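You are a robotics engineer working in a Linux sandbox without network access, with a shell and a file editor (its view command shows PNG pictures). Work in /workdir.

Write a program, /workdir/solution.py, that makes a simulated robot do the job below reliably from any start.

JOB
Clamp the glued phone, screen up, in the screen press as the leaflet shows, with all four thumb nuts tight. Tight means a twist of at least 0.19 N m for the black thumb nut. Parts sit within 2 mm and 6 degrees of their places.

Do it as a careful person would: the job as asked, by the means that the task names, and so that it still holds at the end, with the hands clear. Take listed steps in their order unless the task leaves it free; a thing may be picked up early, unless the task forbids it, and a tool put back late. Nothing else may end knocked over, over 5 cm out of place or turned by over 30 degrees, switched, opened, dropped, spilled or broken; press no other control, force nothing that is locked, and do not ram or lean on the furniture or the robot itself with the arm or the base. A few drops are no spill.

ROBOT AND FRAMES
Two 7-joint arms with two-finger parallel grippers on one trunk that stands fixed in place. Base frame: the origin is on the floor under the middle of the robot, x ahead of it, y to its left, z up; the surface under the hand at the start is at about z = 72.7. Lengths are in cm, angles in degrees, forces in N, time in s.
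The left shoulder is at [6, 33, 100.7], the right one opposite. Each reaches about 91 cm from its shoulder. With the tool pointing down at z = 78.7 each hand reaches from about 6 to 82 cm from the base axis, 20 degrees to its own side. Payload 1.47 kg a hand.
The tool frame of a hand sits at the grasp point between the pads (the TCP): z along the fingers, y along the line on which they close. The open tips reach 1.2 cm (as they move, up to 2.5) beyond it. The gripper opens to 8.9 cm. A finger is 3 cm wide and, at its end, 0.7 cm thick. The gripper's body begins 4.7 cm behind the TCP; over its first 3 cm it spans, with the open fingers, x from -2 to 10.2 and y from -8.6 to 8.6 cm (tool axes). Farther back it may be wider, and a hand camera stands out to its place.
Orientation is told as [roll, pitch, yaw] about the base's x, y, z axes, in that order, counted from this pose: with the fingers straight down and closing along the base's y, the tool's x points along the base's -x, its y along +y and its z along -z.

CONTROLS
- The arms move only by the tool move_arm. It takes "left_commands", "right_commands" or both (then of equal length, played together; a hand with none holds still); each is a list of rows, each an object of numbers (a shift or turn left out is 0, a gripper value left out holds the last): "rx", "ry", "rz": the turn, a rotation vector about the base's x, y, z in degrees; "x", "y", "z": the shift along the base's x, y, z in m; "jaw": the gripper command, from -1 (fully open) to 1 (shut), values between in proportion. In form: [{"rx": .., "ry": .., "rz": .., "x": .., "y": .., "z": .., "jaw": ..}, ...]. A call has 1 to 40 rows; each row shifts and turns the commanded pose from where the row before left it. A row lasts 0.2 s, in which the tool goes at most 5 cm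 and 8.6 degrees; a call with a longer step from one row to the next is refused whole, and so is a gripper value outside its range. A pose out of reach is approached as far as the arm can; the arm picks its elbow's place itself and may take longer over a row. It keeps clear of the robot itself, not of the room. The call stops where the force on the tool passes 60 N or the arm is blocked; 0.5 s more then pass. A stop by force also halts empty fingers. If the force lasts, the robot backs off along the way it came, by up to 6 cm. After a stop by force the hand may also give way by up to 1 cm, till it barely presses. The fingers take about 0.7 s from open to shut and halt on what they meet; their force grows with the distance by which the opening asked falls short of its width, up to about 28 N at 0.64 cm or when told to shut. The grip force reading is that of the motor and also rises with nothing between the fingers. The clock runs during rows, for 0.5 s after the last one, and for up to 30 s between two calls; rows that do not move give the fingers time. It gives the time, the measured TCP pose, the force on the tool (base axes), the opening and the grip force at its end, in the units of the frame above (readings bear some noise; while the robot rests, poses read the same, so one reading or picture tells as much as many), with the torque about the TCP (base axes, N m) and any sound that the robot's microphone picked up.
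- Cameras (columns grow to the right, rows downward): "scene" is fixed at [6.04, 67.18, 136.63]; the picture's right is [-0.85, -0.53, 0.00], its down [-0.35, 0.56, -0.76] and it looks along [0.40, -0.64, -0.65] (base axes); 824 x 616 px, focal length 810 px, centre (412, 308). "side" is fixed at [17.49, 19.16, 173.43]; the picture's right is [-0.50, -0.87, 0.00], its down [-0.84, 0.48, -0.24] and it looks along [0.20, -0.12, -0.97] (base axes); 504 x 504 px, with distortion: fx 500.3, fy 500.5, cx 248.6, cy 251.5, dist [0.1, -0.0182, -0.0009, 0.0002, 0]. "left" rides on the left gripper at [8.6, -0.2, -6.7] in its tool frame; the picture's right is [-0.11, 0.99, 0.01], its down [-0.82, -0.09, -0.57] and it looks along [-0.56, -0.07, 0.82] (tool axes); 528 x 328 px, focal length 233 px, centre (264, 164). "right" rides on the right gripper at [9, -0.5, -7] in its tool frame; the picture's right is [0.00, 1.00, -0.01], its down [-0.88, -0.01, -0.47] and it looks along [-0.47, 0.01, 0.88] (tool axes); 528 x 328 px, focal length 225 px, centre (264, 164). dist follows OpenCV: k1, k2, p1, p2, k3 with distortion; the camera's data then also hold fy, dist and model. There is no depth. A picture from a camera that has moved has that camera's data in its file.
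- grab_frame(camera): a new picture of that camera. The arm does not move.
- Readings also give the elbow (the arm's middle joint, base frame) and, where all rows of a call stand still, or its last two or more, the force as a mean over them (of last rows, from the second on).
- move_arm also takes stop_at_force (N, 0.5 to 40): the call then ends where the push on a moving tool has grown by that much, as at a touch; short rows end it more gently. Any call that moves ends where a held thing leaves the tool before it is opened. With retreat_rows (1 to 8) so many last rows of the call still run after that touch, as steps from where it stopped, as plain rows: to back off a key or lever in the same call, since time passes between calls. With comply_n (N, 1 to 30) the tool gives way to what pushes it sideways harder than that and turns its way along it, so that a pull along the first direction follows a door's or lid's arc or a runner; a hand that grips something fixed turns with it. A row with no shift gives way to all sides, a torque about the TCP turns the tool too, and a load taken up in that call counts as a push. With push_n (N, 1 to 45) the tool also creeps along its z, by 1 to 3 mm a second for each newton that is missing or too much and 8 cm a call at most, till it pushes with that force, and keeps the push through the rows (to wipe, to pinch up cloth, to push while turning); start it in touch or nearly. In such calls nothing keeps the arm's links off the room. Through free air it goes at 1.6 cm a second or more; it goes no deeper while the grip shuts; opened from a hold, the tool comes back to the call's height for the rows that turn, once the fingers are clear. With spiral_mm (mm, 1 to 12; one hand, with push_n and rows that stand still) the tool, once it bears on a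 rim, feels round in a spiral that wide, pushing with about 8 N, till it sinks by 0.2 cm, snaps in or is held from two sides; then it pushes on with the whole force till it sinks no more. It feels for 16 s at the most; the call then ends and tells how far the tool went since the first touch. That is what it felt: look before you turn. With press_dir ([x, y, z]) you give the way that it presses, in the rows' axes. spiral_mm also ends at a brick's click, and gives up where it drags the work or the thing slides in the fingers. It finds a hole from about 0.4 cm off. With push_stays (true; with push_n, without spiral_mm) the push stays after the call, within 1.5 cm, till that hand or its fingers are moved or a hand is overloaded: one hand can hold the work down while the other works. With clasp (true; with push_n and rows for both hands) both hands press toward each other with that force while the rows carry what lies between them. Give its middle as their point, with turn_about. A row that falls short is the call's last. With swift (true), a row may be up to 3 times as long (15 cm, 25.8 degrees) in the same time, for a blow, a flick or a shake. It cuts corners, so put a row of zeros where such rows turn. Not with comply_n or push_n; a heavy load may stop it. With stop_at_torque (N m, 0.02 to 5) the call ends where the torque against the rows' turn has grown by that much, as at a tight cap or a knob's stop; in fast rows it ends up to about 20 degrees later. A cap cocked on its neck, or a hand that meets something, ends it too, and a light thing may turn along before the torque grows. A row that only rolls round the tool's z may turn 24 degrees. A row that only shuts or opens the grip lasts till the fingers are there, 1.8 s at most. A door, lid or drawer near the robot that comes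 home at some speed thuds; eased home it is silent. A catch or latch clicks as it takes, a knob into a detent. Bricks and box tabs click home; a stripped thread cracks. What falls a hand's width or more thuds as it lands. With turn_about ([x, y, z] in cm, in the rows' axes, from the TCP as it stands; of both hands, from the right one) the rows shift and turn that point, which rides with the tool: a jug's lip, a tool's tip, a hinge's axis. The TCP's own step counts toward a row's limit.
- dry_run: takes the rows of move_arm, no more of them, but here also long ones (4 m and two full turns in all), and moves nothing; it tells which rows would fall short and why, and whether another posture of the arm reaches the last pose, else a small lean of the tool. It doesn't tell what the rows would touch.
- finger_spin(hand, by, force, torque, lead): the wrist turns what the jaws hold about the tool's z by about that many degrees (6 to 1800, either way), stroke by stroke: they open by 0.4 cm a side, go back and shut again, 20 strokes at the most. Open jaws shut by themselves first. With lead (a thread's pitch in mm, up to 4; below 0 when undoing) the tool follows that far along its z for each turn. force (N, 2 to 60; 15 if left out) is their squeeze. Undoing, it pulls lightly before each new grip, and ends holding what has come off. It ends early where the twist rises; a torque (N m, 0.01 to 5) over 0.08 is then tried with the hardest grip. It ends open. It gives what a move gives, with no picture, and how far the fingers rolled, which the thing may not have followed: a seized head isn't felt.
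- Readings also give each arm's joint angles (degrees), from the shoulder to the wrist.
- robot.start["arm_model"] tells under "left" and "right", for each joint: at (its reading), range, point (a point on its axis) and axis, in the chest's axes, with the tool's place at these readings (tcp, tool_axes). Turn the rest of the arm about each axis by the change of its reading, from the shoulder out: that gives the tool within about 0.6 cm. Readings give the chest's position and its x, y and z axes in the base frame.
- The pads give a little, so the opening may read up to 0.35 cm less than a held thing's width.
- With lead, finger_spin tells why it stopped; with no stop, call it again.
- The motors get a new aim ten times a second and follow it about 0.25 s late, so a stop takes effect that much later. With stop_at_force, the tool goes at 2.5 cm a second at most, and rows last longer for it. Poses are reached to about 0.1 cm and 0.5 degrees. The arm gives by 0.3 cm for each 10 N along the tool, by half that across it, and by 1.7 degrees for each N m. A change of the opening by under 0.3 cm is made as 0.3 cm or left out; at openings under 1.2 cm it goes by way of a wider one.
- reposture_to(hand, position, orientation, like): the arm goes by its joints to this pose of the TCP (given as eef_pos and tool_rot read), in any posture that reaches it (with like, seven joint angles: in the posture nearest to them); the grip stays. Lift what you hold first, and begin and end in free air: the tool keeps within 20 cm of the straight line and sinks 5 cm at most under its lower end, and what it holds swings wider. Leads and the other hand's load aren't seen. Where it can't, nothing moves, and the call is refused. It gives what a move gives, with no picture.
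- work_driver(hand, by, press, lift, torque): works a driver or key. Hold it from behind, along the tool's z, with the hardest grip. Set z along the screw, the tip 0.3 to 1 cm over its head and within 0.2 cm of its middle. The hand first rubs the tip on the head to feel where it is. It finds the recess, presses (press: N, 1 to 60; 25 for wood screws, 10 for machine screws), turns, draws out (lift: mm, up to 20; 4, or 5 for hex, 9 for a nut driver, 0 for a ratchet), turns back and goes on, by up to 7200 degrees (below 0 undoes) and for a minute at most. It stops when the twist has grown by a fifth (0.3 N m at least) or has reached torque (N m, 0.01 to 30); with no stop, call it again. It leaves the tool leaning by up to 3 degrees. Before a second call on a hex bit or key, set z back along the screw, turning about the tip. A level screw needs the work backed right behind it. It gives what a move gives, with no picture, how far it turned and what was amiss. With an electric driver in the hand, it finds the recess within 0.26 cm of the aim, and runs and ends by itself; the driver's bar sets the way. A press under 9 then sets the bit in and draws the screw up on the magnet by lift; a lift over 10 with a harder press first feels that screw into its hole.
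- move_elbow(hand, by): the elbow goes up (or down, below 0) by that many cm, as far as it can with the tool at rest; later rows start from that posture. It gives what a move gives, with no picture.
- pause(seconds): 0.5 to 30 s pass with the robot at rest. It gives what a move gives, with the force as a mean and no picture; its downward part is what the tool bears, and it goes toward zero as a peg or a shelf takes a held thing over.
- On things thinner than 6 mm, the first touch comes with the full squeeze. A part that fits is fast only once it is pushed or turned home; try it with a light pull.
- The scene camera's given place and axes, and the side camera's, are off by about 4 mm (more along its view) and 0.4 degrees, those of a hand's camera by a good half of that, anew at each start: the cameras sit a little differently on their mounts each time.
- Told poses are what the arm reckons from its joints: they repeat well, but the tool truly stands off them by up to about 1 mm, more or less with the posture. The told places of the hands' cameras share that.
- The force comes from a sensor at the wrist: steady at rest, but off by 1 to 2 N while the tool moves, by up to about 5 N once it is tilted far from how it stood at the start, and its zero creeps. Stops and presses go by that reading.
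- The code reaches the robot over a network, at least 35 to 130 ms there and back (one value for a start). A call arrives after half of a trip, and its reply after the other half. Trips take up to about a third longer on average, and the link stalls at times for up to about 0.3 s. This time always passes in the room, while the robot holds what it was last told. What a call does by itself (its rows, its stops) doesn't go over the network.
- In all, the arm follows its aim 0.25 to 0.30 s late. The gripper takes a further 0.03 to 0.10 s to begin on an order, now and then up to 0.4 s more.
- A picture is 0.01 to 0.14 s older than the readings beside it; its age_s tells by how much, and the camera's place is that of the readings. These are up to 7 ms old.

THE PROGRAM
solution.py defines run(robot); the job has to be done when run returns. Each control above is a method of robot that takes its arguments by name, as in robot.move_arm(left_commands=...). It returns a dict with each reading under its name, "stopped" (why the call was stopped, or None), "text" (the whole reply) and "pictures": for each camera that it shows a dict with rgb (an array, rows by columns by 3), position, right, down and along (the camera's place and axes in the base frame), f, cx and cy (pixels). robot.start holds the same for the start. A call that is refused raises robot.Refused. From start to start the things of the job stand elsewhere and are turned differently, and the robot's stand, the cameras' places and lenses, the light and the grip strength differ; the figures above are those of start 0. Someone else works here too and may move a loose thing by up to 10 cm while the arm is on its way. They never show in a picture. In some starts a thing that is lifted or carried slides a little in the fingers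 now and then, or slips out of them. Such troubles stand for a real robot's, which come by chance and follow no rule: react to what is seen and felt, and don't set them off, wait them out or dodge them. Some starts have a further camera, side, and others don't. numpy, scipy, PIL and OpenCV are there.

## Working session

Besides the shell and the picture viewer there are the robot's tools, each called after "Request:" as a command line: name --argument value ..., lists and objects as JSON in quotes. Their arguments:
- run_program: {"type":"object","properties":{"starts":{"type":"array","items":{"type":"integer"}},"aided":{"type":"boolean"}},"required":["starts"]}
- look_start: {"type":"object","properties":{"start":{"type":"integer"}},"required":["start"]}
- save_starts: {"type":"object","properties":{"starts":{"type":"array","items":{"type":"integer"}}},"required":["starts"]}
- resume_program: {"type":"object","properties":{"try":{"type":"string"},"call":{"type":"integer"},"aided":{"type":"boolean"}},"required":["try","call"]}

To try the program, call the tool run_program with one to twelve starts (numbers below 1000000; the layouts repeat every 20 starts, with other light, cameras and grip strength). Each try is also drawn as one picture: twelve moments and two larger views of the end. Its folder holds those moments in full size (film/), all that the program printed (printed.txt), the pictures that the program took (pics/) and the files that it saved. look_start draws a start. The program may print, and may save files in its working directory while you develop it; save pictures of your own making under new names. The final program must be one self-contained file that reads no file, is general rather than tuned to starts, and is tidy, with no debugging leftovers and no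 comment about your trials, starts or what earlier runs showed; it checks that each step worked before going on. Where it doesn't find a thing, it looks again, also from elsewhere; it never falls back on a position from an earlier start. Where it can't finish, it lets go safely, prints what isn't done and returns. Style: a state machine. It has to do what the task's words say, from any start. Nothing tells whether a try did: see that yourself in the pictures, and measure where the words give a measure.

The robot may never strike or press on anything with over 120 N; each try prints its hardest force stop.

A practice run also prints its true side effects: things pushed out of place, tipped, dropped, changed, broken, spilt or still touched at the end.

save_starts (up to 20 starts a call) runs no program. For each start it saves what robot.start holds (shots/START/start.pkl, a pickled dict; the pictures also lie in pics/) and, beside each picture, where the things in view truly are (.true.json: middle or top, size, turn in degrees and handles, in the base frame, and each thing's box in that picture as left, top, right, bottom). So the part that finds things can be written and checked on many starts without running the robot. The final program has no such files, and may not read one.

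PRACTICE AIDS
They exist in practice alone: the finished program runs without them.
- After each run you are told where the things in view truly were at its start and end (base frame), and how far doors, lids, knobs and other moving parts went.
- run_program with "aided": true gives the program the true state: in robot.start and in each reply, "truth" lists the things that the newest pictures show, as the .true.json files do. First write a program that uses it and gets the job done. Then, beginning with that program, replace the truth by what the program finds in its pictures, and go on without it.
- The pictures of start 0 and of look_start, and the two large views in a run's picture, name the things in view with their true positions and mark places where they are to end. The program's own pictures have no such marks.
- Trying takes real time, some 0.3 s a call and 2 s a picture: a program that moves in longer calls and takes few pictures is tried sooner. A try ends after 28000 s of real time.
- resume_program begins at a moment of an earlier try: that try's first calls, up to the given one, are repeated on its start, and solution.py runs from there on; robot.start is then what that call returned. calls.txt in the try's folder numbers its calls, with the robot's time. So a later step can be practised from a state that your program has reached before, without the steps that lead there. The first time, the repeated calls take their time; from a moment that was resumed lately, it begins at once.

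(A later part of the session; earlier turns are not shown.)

```bash
cd /workdir && cat src/p6_plan.py
```

```text
# ---------------------------------------------------------------- planning

WIDTHS = dict(dowel=0.75, mould=5.6, phone=5.56, pad=5.4, sleeve=1.7, plate=1.42, washer=2.09,
              nut=2.8)
# Heights of the fingers' lowest corner above a part's underside, the better first.
TIP_HEIGHTS = dict(dowel=(1.1, 1.6), mould=(-0.04,), phone=(0.05, 0.3), pad=(-0.02, 0.15),
                   sleeve=(0.3, 1.0), plate=(1.1,), washer=(-0.35, -0.04), nut=(0.3, 0.85))
# For each way in which a part may fall: how far beyond its middle that corner goes to give it
# a quarter turn, and how far above the ground the part then has to be let go.
FALLS = dict(dowel=[(lying, 0.89, 0)], washer=[(lying, 1.2, 0), (overturned, 0.3, 0)],
             sleeve=[(lying, 0.82, 0.9)], nut=[(lying, 1.95, 0), (overturned, 1.0, 0.33)])
PLAY = 1.2  # by so much the fingers open wider than a part
RELAY_COST = 8.0
OVERREACH = 16  # the wrist goes no farther beyond the tray's ends, where the room is unknown
NOTCH = 7.5  # the turn from one pose of a stroke to the next


@dataclass(eq=False)
class Grip:
    tool: np.ndarray  # the tool's pose in the part's frame
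    width: float
    cost: float
    overhang: float  # how far the fingers reach below the upright part
    drop: float = 0.0  # and below the part that they have turned

    @property
    def upright(self):
        """Whether it is a grip from above on the standing part."""
        return self.tool[2, 2] < -0.8


@dataclass
class Move:
    """A part's way from where it lies to its seat, or to a place from where it gets there."""
    part: Part
    cost: float = 0.0
    arm: Arm = None
    grip: Grip = None
    pick: np.ndarray = None  # poses of the tool
    place: np.ndarray = None
    seat: int = None

    @property
    def goal(self):
        return self.place @ inverse(self.grip.tool)


def grips_for(kind, scale):
    """All the grips on a kind of part: from above as it stands, and as it may have fallen."""

    def by_corner(frame, x, height, lean, cost, width=WIDTHS[kind]):
        tip = tip_reach(width * scale) + SKIN
        corners = np.array([[-1.5, 0, tip], [1.5, 0, tip]])
        tool = frame @ tool_pose([x, 0, height], 180, lean) @ shifted(-corners[int(lean < 0)])
        return Grip(tool, width * scale, cost, max(0, -carry(tool, corners)[:, 2].min()))

    top = part_shape(kind).cloud[:, 2].max() * scale
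    leans = (0, 10, 20, 30) + (45,) * (kind != "pad")
    alongs = (0,) if kind in ROUND else (1.2,) if kind == "pad" else (0, -1.2, 1.2)
    yaws = (0, 180) if kind == "phone" else (0,)
    for yaw, lean, (rank, low), along in itertools.product(yaws, leans, enumerate(TIP_HEIGHTS[kind]), alongs):
        x = along - min(1.5, 0.4 * (top - low) / max(np.tan(np.radians(lean)), 0.01))
        yield by_corner(turned(Z * yaw), x, low, lean, lean / 15 + rank + abs(along))
    for fallen, beyond, drop in FALLS.get(kind, ()):
        # Taken with the hand leaning back, it makes a quarter turn as the hand leans far forward.
        floor = inverse(fallen(kind, scale))
        yield replace(by_corner(floor, beyond, 0, -28, 4.8), drop=drop)
        middle = (WIDTHS if fallen is lying else HEIGHTS)[kind] * scale / 2
        yaws = (0,) if fallen is overturned else range(0, 180 if kind in REVERSIBLE else 360, 90)
        for yaw, high, (x, lean, cost) in itertools.product(yaws, (False, True), (
                (-1.5, 0, 2), (-0.6, 15, 3.5), (-0.2, 30, 5), (-0.5, 0, 5), (-2.5, 0, 5), (-0.2, 45, 7))):
            by_ends = yaw % 180 > 0
            yield by_corner(floor @ turned(Z * yaw), x, high * (middle - 0.12), lean,
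                            cost + 3 * high + 2 * by_ends, (HEIGHTS if by_ends else WIDTHS)[kind])


def symmetries(kind, scale):
    spins = [turned(Z * a) for a in range(0, 360, 15 if kind in ROUND else 180)]
    if kind in REVERSIBLE:
        spins += [overturned(kind, scale) @ spin for spin in spins]
    return spins[:1] if kind == "phone" else spins


def gap_to(boxes, points):
    """The least distance from boxes to points that are given in the boxes' frame."""
    outside = np.maximum(np.abs(points[:, None] - boxes[:, :3]) - boxes[:, 3:], 0)
    return np.sqrt((outside ** 2).sum(2).min(initial=100.0))


def corners_of(boxes):
    return (boxes[:, None, :3] + boxes[:, None, 3:] * lattice(*[(-1, 1)] * 3)).reshape(-1, 3)


def cheapest(ways):
    """The way, given as (cost, ...), that costs least."""
    cost, *way = min(ways, key=lambda way: way[0], default=[np.inf])
    if cost == np.inf:
        raise Setback("a place on the press is out of reach")
    return way


class Planner:
    """Chooses hand and grip so that the hand reaches, and stays clear of, everything."""

    def __init__(self, bench, arms, kind):
        self.bench, self.arms, self.kind = bench, arms, kind
        self.grips = list(grips_for(kind, bench.scale))
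        self.width = WIDTHS[kind] * bench.scale

    def crowding(self, tool, obstacles, width, play=PLAY):
        """What it costs that things are near the hand in this pose; infinite if they touch it."""
        fingers = finger_boxes(width, play)
        fingers[:, 2] += SKIN
        tips, body = carry(tool, corners_of(fingers)), carry(tool, corners_of(HAND_BOXES))
        local = carry(inverse(tool), obstacles)
        near = (obstacles[:, 2] > tips[:, 2].min() + 0.08) & (np.abs(local[:, 0]) < 3)
        room = min(gap_to(fingers, local[near]),
                   gap_to(HAND_BOXES, local[obstacles[:, 2] > body[:, 2].min() - 1.5]) - 0.3)
        points = np.vstack([tips + 0.1 * Z, body - 0.4 * Z])
        wrist = carry(inverse(self.bench.kit) @ tool, -Z * HAND_LENGTH)
        if (room < 0.05 or (points[:, 2] < self.bench.ground(points)).any()
                or abs(wrist[1]) > TRAY[3] + OVERREACH):
            return np.inf
        return 4 * max(0, 0.8 - room)

    def holds(self, pose, but, guided=False):
        """For each (arm, grip) that can hold a part in this pose: the cost and the tool's pose.

        A part that is guided may be let go a little above the pose.
        """
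        obstacles = self.bench.obstacles(but)
        obstacles = obstacles[np.linalg.norm((obstacles - place_of(pose))[:, :2], axis=1) < 24]
        found = {}
        for grip, spin in itertools.product(self.grips, symmetries(self.kind, self.bench.scale)):
            tool = pose @ spin @ grip.tool
            tool[2, 3] += grip.overhang if guided else grip.drop * (tool[2, 0] > 0)
            if abs(tool[2, 1]) > (0.25 if self.kind in ROUND else 0.85) or tool[2, 2] > -0.4 or tool[2, 0] < -0.52:
                continue
            costs = {arm: self.strain(arm, tool) for arm in self.arms}
            if min(costs.values()) < np.inf:
                crowding = self.crowding(tool, obstacles, grip.width)
                for arm, cost in costs.items():
                    if cost + crowding < found.get((arm, grip), (np.inf,))[0]:
                        found[arm, grip] = cost + crowding, tool
        return found

    @staticmethod
    def strain(arm, tool):
        spare, bend, twist = arm.posture(tool)
        across = -arm.side * tool[1, 3]
        if spare < 0.5 or not 12 < bend < 115 or abs(twist) > 166 or across > 26:
            return np.inf
        return ((twist / 130) ** 2 + max(0, abs(twist) - 145) / 8 + max(0, 4 - spare) / 3
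                + max(0, 25 - bend) / 8 + max(0, across - 5) / 10)

    def touches(self, point, busy):
        """Ways to put shut fingertips on a point: (cost, arm, the tool's pose)."""
        obstacles, ways = self.bench.obstacles(), []
        beside = np.linalg.norm((obstacles - point)[:, :2], axis=1) > 1.0
        obstacles = obstacles[beside & (obstacles[:, 2] > point[2] + 0.2)]
        for arm, yaw, lean in itertools.product(self.arms, range(60, 301, 20), (0, 10, 20, 30)):
            tool = tool_pose(point, yaw, lean) @ shifted([min(lean / 14, 1.4), 0, -tip_reach(0) - SKIN])
            tool[2, 3] += (1.5 - min(lean / 14, 1.4)) * np.sin(np.radians(lean))
            cost = self.strain(arm, tool) + lean / 15 + (arm is not busy)
            ways.append((cost + self.crowding(tool, obstacles, 0, 0), arm, tool))
        return [way for way in ways if way[0] < np.inf]

    def swivel(self, arm, tool, axis):
        """Turns about an upright axis that the hand has room for, over a quarter turn at most."""
        obstacles = self.bench.obstacles()

        def free(angle):
            pose = turned(Z * angle, axis) @ tool
            return self.strain(arm, pose) + self.crowding(pose, obstacles, self.width, 0) < 4.5

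        less, more = sorted((list(itertools.takewhile(free, side * 2 * NOTCH * np.arange(1, 7)))
                             for side in (-arm.side, arm.side)), key=len)
        return (more + less)[:6]

    def pinches(self, dowel, busy):
        """The best arm, and two of its poses, to pinch a fitted dowel from two directions."""
        obstacles, ways = self.bench.obstacles(dowel), []
        tools = [(grip.cost, dowel.pose @ turned(Z * angle) @ grip.tool)
                 for grip in self.grips if grip.upright for angle in range(0, 360, 15)]
        for arm in self.arms:
            rated = [(cost + self.strain(arm, tool), tool) for cost, tool in tools]
            rated = [(cost + self.crowding(tool, obstacles, self.width), tool) for cost, tool in rated if cost < np.inf]
            ways += [(a[0] + b[0] + 12 * abs(a[1][:, 1] @ b[1][:, 1]) + (arm is not busy), arm, a[1], b[1])
                     for a, b in itertools.combinations(rated, 2)]
        return cheapest(ways)

    def strokes(self, nut, busy):
        """Ways to turn a nut on its stud, the best first: (arm, clockwise poses of the tool)."""
        obstacles, ways = self.bench.obstacles(nut), []
        grips = [grip for grip in self.grips if grip.upright][::len(TIP_HEIGHTS["nut"])]
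        for arm, grip in itertools.product(self.arms, grips):
            tools = [nut.pose @ turned(-Z * angle) @ grip.tool for angle in np.arange(0, 360, NOTCH)]
            first = np.argmax([arm.posture(tool)[2] for tool in tools])
            for free, run in itertools.groupby(tools[first:] + tools[:first], key=lambda tool: (
                    self.strain(arm, tool) < 4.5 and arm.posture(tool)[0] > 1.2
                    and self.crowding(tool, obstacles, self.width) < 0.5)):
                run = list(run)
                if free and len(run) > 5:
                    upright = run[0][2, 2] < -0.999
                    ways.append((len(run) * (1 + upright) * (1 + 0.2 * (arm is busy)), arm, run))
        return [way[1:] for way in sorted(ways, key=lambda way: -way[0])]

    def goals(self, part):
        """For each (arm, grip): the cost, the tool's pose and the number of the best free seat."""
        found = {}
        for number in self.bench.free_seats(self.kind):
            for key, (cost, tool) in self.holds(self.bench.seat(self.kind, number), part, True).items():
                if cost < found.get(key, (np.inf,))[0]:
                    found[key] = cost, tool, number
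        return found

    def spots(self, part):
        """Poses in which a part can be set down, to be taken anew."""
        bench, kind = self.bench, self.kind
        places = [(x, y) for x in (-5.5, -8.0, -14.5) for y in (-32, -25, -19, -13, 0, 13, 19, 25)]
        places += [riser[:2] for riser in RISERS]
        rests = [turned(Z * a) for a in range(0, 360 if kind in ("phone", "nut") else 180, 45)]
        if kind in ROUND and tilt_of(part.pose) > 45:
            places = [(0, 0), (-11, 0), (-6.5, 13), (-6.5, 22), (-3.5, -26)] + places[-4:]
            rests = [rest @ lying(kind, bench.scale) for rest in rests]
            rests += dict(sleeve=[np.eye(4)], nut=[np.eye(4), overturned(kind, bench.scale)]).get(kind, [])
            if kind == "dowel":  # by a rim, since the fingers that stand it up reach below it
                for side in (-1, 1):
                    yield bench.on_press(0.7 - PRESS[2], 2.3 * side, 0)
                    yield bench.on_press(0, side * (PRESS[3] - 0.7), 0)
                    for x in (-10, -6, 2):
                        yield bench.at(x, TRAY[1] + side * (TRAY[3] - 0.7), TRAY_TOP)
        elif kind in ROUND:
            rests = rests[:1]
        obstacles, cloud = bench.obstacles(part), bench.shapes[kind].cloud
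        box = np.r_[bench.shapes[kind].middle, np.ptp(cloud, axis=0) / 2 + 1.5 * Z][None]
        for (x, y), rest in itertools.product(places, rests):
            pose = bench.at(x, y, 0)
            pose[2, 3] = floor = bench.ground(place_of(pose)[None])[0]
            higher = obstacles[obstacles[:, 2] > floor + 0.05]
            if gap_to(box, carry(inverse(pose @ rest), higher)) > 0.7:
                yield pose @ rest

    def moves(self, part, relays=0):
        """The first moves of the ways that bring a part to a seat with so many stops."""
        goals = self.goals(part)
        stops = [self.holds(spot, part) for spot in self.spots(part)] if relays else []
        for _ in range(relays):
            onward, goals = goals, {}
            for holds in stops:
                rest = min((cost + key[1].cost + onward[key][0] for key, (cost, _) in holds.items()
                            if key in onward), default=np.inf)
                for key, (cost, tool) in holds.items():
                    if cost + rest + RELAY_COST < goals.get(key, (np.inf,))[0]:
                        goals[key] = cost + rest + RELAY_COST, tool, None
        return [Move(part, cost + grip.cost + goals[arm, grip][0], arm, grip, tool, *goals[arm, grip][1:])
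                for (arm, grip), (cost, tool) in self.holds(part.pose, part).items()
                if (arm, grip) in goals and not (grip.drop and tool[2, 0] > 0)]
```

```bash
cd /workdir && cat src/p4_bench.py
```

```text
# ---------------------------------------------------------------- the bench

ORDER = dict(dowel=2, mould=1, phone=1, pad=1, sleeve=4, plate=1, washer=4, nut=4)
ROUND = ("dowel", "sleeve", "washer", "nut")
REVERSIBLE = ("dowel", "sleeve", "washer")  # both ends are alike
SQUEEZES = dict(mould=0.5, pad=0.6)  # by how much the fingers shut on the soft kinds
UPPER = ("plate", "washer", "nut")  # once fitted, they show better than the press under them
BENEATH = dict(mould="dowel", phone="mould", pad="phone", plate="sleeve", washer="plate", nut="washer")
SURE, CERTAIN = 0.5, 0.7  # qualities of a match from which on a part, or one askew, counts as seen
CELL = 0.2  # of the charts in which parts are sought
# The patch of colour by which a part is noticed: half sizes (or radius, 0), and its heights.
PATCHES = dict(mould=(7.9, 2.8, [0.4]), phone=(4.83, 2.5, [0.76]), pad=(7.9, 2.7, [0.5]),
               nut=(1.4, 0, [0.9, 1.5]), plate=(2.86, 0.71, [1.9, 2.6]),
               sleeve=(0.85, 0, [0.9]), washer=(1.05, 0, [0.3, 1.0]), dowel=(0.45, 0, [0.4, 1.8]))
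LOOKALIKES = dict(pad=["phone"], plate=["phone", "pad", "nut"], nut=["phone", "pad"],
                  washer=["phone"], dowel=["nut", "sleeve"])


@dataclass(eq=False)
class Part:
    kind: str
    pose: np.ndarray
    quality: float = 1.0
    seat: int = None  # which of its kind's seats it has
    run: float = 0.0  # of a nut: how far it has been turned down its thread
    snug: bool = False  # and whether it has been tightened

    @property
    def colour(self):
        """What it looks like; of a washer on edge, only the top of the rim is lit."""
        return "rim" if self.kind == "washer" and 50 < tilt_of(self.pose) < 130 else self.kind


class Bench:
    """What is known of the kit, the leaflet and the parts."""

    def __init__(self, kit, scale):
        self.leaflet = self.table = None
        self.gauged = False  # whether its height has been felt
        self.loose, self.fitted = [], []
        self.doubted = []  # parts that the hand went for and did not get
        self.kit = self.base = kit  # the poses of the tray and of the press that stands on it
        self.set_scale(scale)

    def set_scale(self, scale):
        self.scale = scale
        self.press = press_shape().scaled(scale)
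        self.tray = tray_shape().add(holders_shape()).scaled(scale)
        self.shapes = {kind: part_shape(kind).scaled(scale) for kind in ORDER}

    def move_press(self, pose):
        self.base = level([*pose[:2, 3], self.base[2, 3]], yaw_of(pose))
        for part in self.fitted:
            part.pose = self.seat(part.kind, part.seat)

    @classmethod
    def find(cls, views):
        """The bench, if the pictures show the tray with the press on it."""
        cell = 0.5
        xs, ys = np.arange(10, 100, cell), np.arange(-80, 70, cell)
        grid = lattice(xs, ys, [TABLE_GUESS + 0.8]).reshape(len(xs), len(ys), 3)
        green, yellow = chart_of(views, "table", grid), chart_of(views, "dowel", grid)
        layers = list(itertools.product(range(-30, 31, 2), (0.97, 1.0, 1.03)))
        scores = np.array([0.5 * stands_out(yellow, LABEL, yaw, 1.5, cell / size)
                           - stands_out(green, TRAY, yaw, 2.0, cell / size)
                           for yaw, size in layers])
        for layer, row, column in peaks(scores, 0.1, 5, 6):
            yaw, size = layers[layer]
            guess = level(grid[row, column] - Z * TRAY_TOP, yaw)
            both = tray_shape().add(press_shape())
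            kit = fit(both.scaled(size), guess, views, (0.7, 0.9, 0.7), (0, 0, 1.2),
                      stretch=0.015, slack=0.7)
            size *= kit.scale
            kit = fit(both.scaled(size), kit.pose, views, 0.3, (0, 0, 0.4), stretch=0.01, slack=0.7)
            size *= kit.scale
            if fit(press_shape().scaled(size), kit.pose, views, 0.1, 0.1, slack=0.7).score > 0.5:
                return cls(kit.pose, size)
        return None

    def assembly(self):
        """The shape of the press with the upper parts that are fitted."""
        shape = Shape().add(self.press)
        for part in self.fitted:
            if part.kind in UPPER:
                shape.add(self.shapes[part.kind], place_of(inverse(self.base) @ part.pose))
        return shape

    def find_press(self, views):
        """Follow the press, should it have been pushed on its tray."""
        press = self.assembly()
        for reach in (0, 10):
            ways = lattice(spread(-reach, reach, 2.5), spread(-reach, reach, 2.5), [0])
            best = max((fit(press, shifted(way) @ self.base, views, (0.7, 0.7, 0),
                            (0, 0, 2 + reach / 2), slack=0.7) for way in ways), key=lambda f: f.score)
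            log("again", place_of(best.pose) - place_of(self.base), turn_between(self.base, best.pose)[2], best.score, reach)  #DBG
            if best.score > 0.55:
                if distance(best.pose, self.base) + abs(turn_between(self.base, best.pose)[2]) / 4 > 0.5:
                    self.move_press(best.pose)
                return

    def at(self, x, y, z):
        """The pose of a place on the tray, given at scale 1."""
        return self.kit @ shifted(self.scale * np.array([x, y, z]))

    def on_press(self, x, y, z):
        return self.base @ shifted(self.scale * np.array([x, y, z]))

    def seat(self, kind, number):
        """The pose in which a part is to end."""
        below = dict(phone=["mould"], pad=["mould", "phone"], plate=["sleeve"],
                     washer=["sleeve", "plate"], nut=["sleeve", "plate", "washer"])
        height = sum(HEIGHTS[other] for other in below.get(kind, ()))
        if kind == "dowel":
            return self.on_press(*HOLES[number], -HOLE_DEPTH)
        return self.on_press(*(STUDS[number] if kind in ROUND else (0, 0)), height)

    def entry(self, kind):
        """The height of a part's underside where it first meets what guides it to its seat."""
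        dowels = HEIGHTS["dowel"] - HOLE_DEPTH
        return self.at(0, 0, dict(dowel=0, mould=dowels, phone=0.76, pad=dowels).get(kind, STUD_TOP))[2, 3]

    def dowel_top(self, number):
        return place_of(self.on_press(*HOLES[number], HEIGHTS["dowel"] - HOLE_DEPTH))

    def pad_end(self, number, reach):
        """The place in the pad of one of its holes, and the pad's shape within reach of it."""
        hole, end = HOLES[number][0] * self.scale * X, copy.copy(self.shapes["pad"])
        end.edges = end.edges[np.abs(end.edges[:, 0] - hole[0]) < reach]
        return hole, end

    def free_seats(self, kind):
        taken = [part.seat for part in self.fitted if part.kind == kind]
        return [number for number in range(ORDER[kind]) if number not in taken]

    @property
    def due(self):
        """The kind of part that the leaflet calls for next."""
        return next((kind for kind in ORDER if self.free_seats(kind)), None)

    def seat_of(self, part):
        """The number of the free seat in or on which a round part stands, else None."""
        for number in self.free_seats(part.kind) if part.kind in ROUND and tilt_of(part.pose) < 10 else ():
            way = place_of(part.pose) - place_of(self.seat(part.kind, number))
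            if np.linalg.norm(way[:2]) < 0.4 and way[2] < dict(dowel=1.0, nut=1.2).get(part.kind, 0.3):
                return number
        return None

    def obstacles(self, but=None):
        clouds = [self.cloud(part) for part in self.fitted + self.loose if part is not but]
        return np.vstack([carry(self.kit, self.tray.cloud), carry(self.base, self.press.cloud),
                          self.leaflet] + clouds)

    def middle(self, part):
        return carry(part.pose, Z * HEIGHTS[part.kind] * self.scale / 2)

    def cloud(self, part):
        return carry(part.pose, self.shapes[part.kind].cloud)

    def covers(self, parts, margin=0.05):
        return [(self.shapes[part.kind], part.pose, margin) for part in parts]

    def balance(self, view):
        """Tell a picture the colour that the bare tray has in it."""
        x, y, hx, hy = TRAY
        spots = lattice(spread(x - hx + 1, x + hx - 1, 1), spread(y - hy + 1, y + hy - 1, 1),
                        [TRAY_TOP])
        spots = spots[(spots[:, 0] < -10) | (np.abs(spots[:, 1] + 8) < 1) | (spots[:, 1] < -26)
                      | (np.abs(spots[:, 1] - 8) < 1) | (spots[:, 0] > 10)]
        colours = view.colours(carry(self.kit, spots * self.scale))
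        colours = colours[colours.max(1) < 1.7 * colours.min(1)]  # a coloured part may be in the way
        if len(colours) > 30:
            view.grey = np.median(colours, axis=0)
        return view

    def ground(self, points, parts=(), least=1.5):
        """The height at these points of the faces that are at least twice so wide."""
        height = np.full(len(points), self.at(0, 0, TABLE_TOP)[2, 3])
        things = [(self.tray, self.kit), (self.press, self.base)]
        for shape, pose in things + [(self.shapes[p.kind], p.pose) for p in parts]:
            local = carry(inverse(pose), points)[:, :2]
            for solid in shape.solids[shape.solids[:, 3:5].min(1) > least]:
                over = (np.abs(local - solid[:2]) < solid[3:5]).all(1)
                height[over] = np.maximum(height[over], pose[2, 3] + solid[2] + solid[5])
        return height

    def find_leaflet(self, views):
        guesses = [self.at(x, y, TABLE_TOP + 0.4) @ turned(Z * yaw)
                   for x in (16, 20) for y in spread(-15, 15, 6) for yaw in spread(-21, 21, 7)]
        card, views = leaflet_shape(), [view.behind([(self.tray, self.kit, 0.7)]) for view in views]
        fits = [fit(card, guess, views, (1.2, 1.8, 0), (0, 0, 2.2), "table", stretch=0.03,
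                    pivot=place_of(guess), slack=0.7) for guess in guesses]
        best = max(fits, key=lambda f: f.score * np.sqrt(f.length))
        self.leaflet = carry(best.pose, card.cloud * best.scale)
        log('leaflet', place_of(inverse(self.kit) @ best.pose), yaw_of(best.pose) - yaw_of(self.kit), best.score)  #DBG
        return best.score > 0.6

    def match(self, part, views):
        """How well the part's outline agrees with a patch of its colour."""
        hx, hy, _ = PATCHES[part.kind]
        cloud = self.shapes[part.kind].cloud
        if part.kind in ("phone", "plate"):
            heights = [HEIGHTS[part.kind], cloud[:, 2].max() / self.scale]
            cloud = lattice([-hx, hx], [-hy, hy], heights) * self.scale
        cloud = carry(part.pose, cloud)
        if part.colour == "rim":
            cloud = cloud[cloud[:, 2] > cloud[:, 2].max() - 0.6]
        return overlap(views, part.colour, cloud)

    def presence(self, part, view):
        """Whether a picture shows a fitted part in its place; None where too little is in sight."""
        others = [other for other in self.fitted if other is not part]
        view = view.behind(self.covers(others) + [(self.press, self.base, 0.05)])
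        found = fit(self.shapes[part.kind], part.pose, [view], (0.1, 0.1, 0), 0.3, part.kind)
        log("presence", part.kind, part.seat, found.score, distance(found.pose, part.pose), round(found.length), self.match(part, [view]))  #DBG
        return None if found.length < 30 else found.score > 0.75

    def settled(self, kind, pose):
        """The pose put exactly on what is under it, and how far above that it was."""
        shape = self.shapes[kind]
        if kind in REVERSIBLE and tilt_of(pose) > 135:
            pose = pose @ overturned(kind, self.scale)
        if tilt_of(pose) < (4.0 if kind in ROUND else 1.5):
            pose = level(place_of(pose), yaw_of(pose))
        elif tilt_of(pose) > 175:
            pose = level(place_of(pose)) @ turned(X * 180)
        elif abs(tilt_of(pose) - 90) < 5:
            pose = turned(swing_between(pose[:3, 2], pose[:3, 2] * [1, 1, 0]), carry(pose, shape.middle)) @ pose
        points = carry(pose, np.vstack([shape.cloud, [0, 0, 0]]))
        pegs = kind == "washer" and tilt_of(pose) < 1
        gap = (points[:, 2] - self.ground(points, self.fitted, 0.6 if pegs else 1.5)).min()
        return shifted(-Z * gap) @ pose, gap

    def measure(self, part, views, doubt=1.0):
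        """The part as it lies in the pictures, from a guess that is about right."""
        kind, shape, slant = part.kind, self.shapes[part.kind], tilt_of(part.pose)
        askew = abs(slant - 90 * round(slant / 90)) > 3
        tilt = 4.0 if askew else dict(nut=4.0, plate=2.0, dowel=0.0, sleeve=0.0).get(kind, 1.0)
        yaw = 4.0 if kind not in ROUND else 10.0 if slant > 20 else 0.0
        found = fit(shape, part.pose, views, (0.2 * doubt, 0.2 * doubt, 0.3 if tilt else 0.08),
                    (tilt, tilt, yaw * doubt), kind, slack=0.5)
        rest, gap = self.settled(kind, found.pose)
        leeway = 0.55 if kind == "washer" and tilt_of(rest) < 1 else 0.35
        if abs(gap) < leeway:  # else it rests on something unknown
            found = fit(shape, rest, views, (0.12, 0.12, 0), (0, 0, yaw / 8), kind, stretch=0.01, slack=0.5)
        part = Part(kind, found.pose)
        colour = self.match(part, views)
        if kind == "pad":  # it may be bent
            part.quality = ((found.score + colour) / 2) ** 2 * min(colour / 0.85, 1) * (gap > -leeway)
        elif part.colour == "rim":
            part.quality = 0.8 * found.score ** 2 * min(colour / 0.42, 1)
        else:
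            outline = max(found.score, colour) if kind in ("dowel", "sleeve") else found.score  # they gleam
            part.quality = outline ** 2 * min(colour / 0.7, 1)
        if max(gap, part.pose[2, 3] - self.ground(self.middle(part)[None])[0]) < -leeway:
            part.quality *= 0.6  # it would be sunk in the tray
        part.detail = (found.score, colour)  #DBG
        return part

    def blind(self, kind, views):
        """The views without the known things that look like this kind."""
        x, y, hx, hy = LABEL
        outlines = [self.leaflet] + [self.cloud(p) for p in self.loose
                                     if p.kind in LOOKALIKES.get(kind, ())]
        if kind in ("dowel", "washer"):
            corners = lattice([x - hx, x + hx], [y - hy, y + hy], [TRAY_TOP])
            outlines.append(carry(self.kit, corners * self.scale))
        return [view.without(outlines) for view in views]

    def area(self):
        """A grid of points on the table all round the kit."""
        xs, ys = np.arange(-36, 28, CELL), np.arange(-56, 56, CELL)
        return carry(self.at(0, 0, TABLE_TOP), lattice(xs, ys, [0])).reshape(len(xs), len(ys), 3)

    def find_table(self, views):
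        """Note over which points of the area the table lies."""
        grid, (x, y, hx, hy) = self.area(), self.scale * np.array(TRAY)
        beyond = (np.abs(carry(inverse(self.kit), grid)[..., :2] - [x, y]) - [hx, hy]).max(2)
        green = chart_of(views, "table", grid)
        green = (green > 0.5 * np.median(green[np.abs(beyond - 1.5) < 0.7])).astype(np.uint8)
        green = cv2.morphologyEx(green, cv2.MORPH_OPEN, np.ones((9, 9))) | (beyond < 2)
        hull = cv2.convexHull(cv2.findNonZero(green))
        self.table = cv2.fillConvexPoly(green, hull, 1)

    def candidates(self, kind, views, thorough=False):
        """For each patch of the kind's colour, the poses in which a part may rest there."""
        hx, hy, heights = PATCHES[kind]
        grid, small = self.area(), kind in ROUND
        ground = self.ground(grid.reshape(-1, 3), self.fitted + self.loose * small).reshape(grid.shape[:2])
        near = np.ones((11, 11) if small else (21, 21))
        floors = [np.dstack([grid[..., :2], spill(ground, near)]) for spill in (cv2.dilate, cv2.erode)]
        charts = [chart_of(views, kind, floor + Z * height).clip(-0.2) for floor in floors for height in heights]
        stacks = [list(itertools.product(charts, [0] if small else range(0, 180, 10), [hx]))]
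        if kind == "nut":  # on a dark ground it is noticed by its bright middle
            stacks[0] += [(-chart, 0, 0.6) for chart in charts]
        if small and thorough:  # on its side it makes a narrower, higher patch
            colour, half = ("rim", 0.45) if kind == "washer" else (kind, 0.6 * hx)
            stacks.append([(chart_of(views, colour, floor + Z * 1.7 * hx), 0, half) for floor in floors])
        for layers in stacks:
            scores = np.array([stands_out(chart, (0, 0, half, hy), yaw, 0.7, CELL / self.scale)
                               for chart, yaw, half in layers])
            scores *= (cv2.dilate if small else cv2.erode)(self.table, near)
            for layer, row, column in peaks(scores, 0.15, 11, ORDER[kind] + (20 if thorough else 10)):
                places = np.unique([floor[row, column] for floor in floors], axis=0)
                yield [level(place, yaw_of(self.kit) + layers[layer][1]) for place in places]
        for x, y in WASHER_PEGS if kind == "washer" else ():
            yield [self.at(x, y, RISER_TOP)]
        for number in self.free_seats(kind) if kind == self.due and small else ():
            seat = shifted(Z * THREAD * (kind == "nut")) @ self.seat(kind, number)
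            yield [seat, shifted(Z * 0.4) @ seat]

    def tumbled(self, kind, views, rest):
        """The part, lying any way near a resting pose, that best covers a patch of its colour."""
        chance, middle, small = np.random.default_rng(0), self.shapes[kind].middle, kind in ROUND
        ways, turns = ((0.4, 0.4, 0.4), (60, 60, 60)) if small else ((0.4, 0.8, 1.3), (30, 10, 6))
        parts = [Part(kind, rest)] + [Part(kind, shifted(Z * 3) @ rest)] * (not small)
        for share in (1, 0.6, 0.3, 0.15):
            parts += [Part(kind, part.pose @ shifted(share * chance.normal(0, ways))
                           @ turned(share * chance.normal(0, turns), middle))
                      for part in parts * (240 // len(parts))]
            parts = sorted(parts, key=lambda part: -self.match(part, views))[:6]
        return parts

    def best_of(self, guesses, views):
        if guesses[0].kind == "phone":  # its patch of colour doesn't tell which way round it lies
            guesses = [replace(guess, pose=guess.pose @ turned(Z * a) @ shifted(X * 0.2))
                       for guess in guesses for a in (0, 180)]
        return max((self.measure(guess, views) for guess in guesses), key=lambda part: part.quality)

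    def guesses(self, kind, views, rest, thorough):
        """A part in each of the ways in which it is likely to rest at a place."""
        upright = [Part(kind, rest)] + [Part(kind, rest @ overturned(kind, self.scale))] * (kind == "nut")
        if kind not in ROUND or (kind == "washer" and not thorough):
            return upright
        play = 0.27 * max(HEIGHTS[kind], 1.3)
        fallen = [Part(kind, rest @ turned(Z * a) @ shifted(X * b) @ lying(kind, self.scale))
                  for a in range(0, 180 if kind in REVERSIBLE else 360, 20) for b in (-play, 0, play)]
        fallen.sort(key=lambda part: -self.match(part, views))
        return upright + fallen[:9 if thorough else 1:3]

    def among(self, part, others, reach=1.2):
        """Whether one of the others is at the part's place, seen from above."""
        return any(np.linalg.norm((self.middle(part) - self.middle(other))[:2]) < reach for other in others)

    def search(self, kind, views, thorough=False):
        """The parts of a kind that the pictures show, the surest first."""
        views, parts, places = self.blind(kind, views), [], []
        border = 12 if kind in ROUND else 40
        for rests in self.candidates(kind, views, thorough):
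            spot = place_of(rests[0]) + Z
            close = sorted(views, key=lambda view: (not view.sees(spot[None], border)[0],
                                                    np.linalg.norm(place_of(view.pose) - spot)))[:3]
            guesses = [guess for rest in rests for guess in self.guesses(kind, close, rest, thorough)]
            parts.append(self.best_of(guesses, close))
            places.append((rests[-1], close))
        certain = [part for part in parts if part.quality > CERTAIN]
        for rest, close in places * thorough:
            if not self.among(Part(kind, rest), certain):
                askew = self.best_of(self.tumbled(kind, close, rest), close)
                parts += [askew] * bool(askew.quality > CERTAIN)
        found = []
        for part in sorted(parts, key=lambda part: -part.quality):
            if part.quality > SURE and not self.among(part, found, 1.4):
                found.append(part)
        return found

    def take_stock(self, views):
        """Find all the parts that are still loose; one that is due may lie any way."""
        self.loose = []
        for kind in filter(self.free_seats, PATCHES):
            alike = (kind, "dowel") if kind == self.due else ROUND
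            fitted = [part for part in self.fitted if part.kind in alike]
            wanted = len(self.free_seats(kind))
            for thorough in (False, True):
                found = [part for part in self.search(kind, views, thorough) if not self.among(part, fitted)]
                trusted = [part for part in found if not self.among(part, self.doubted)]
                log("stock", kind, *[f"{self.middle(p)} t{tilt_of(p.pose):.0f} q{p.quality:.2f}" for p in found])  #DBG
                if kind != self.due or len(trusted) >= wanted:
                    break
            self.loose += sorted(found, key=lambda part: part not in trusted)[:wanted]
```

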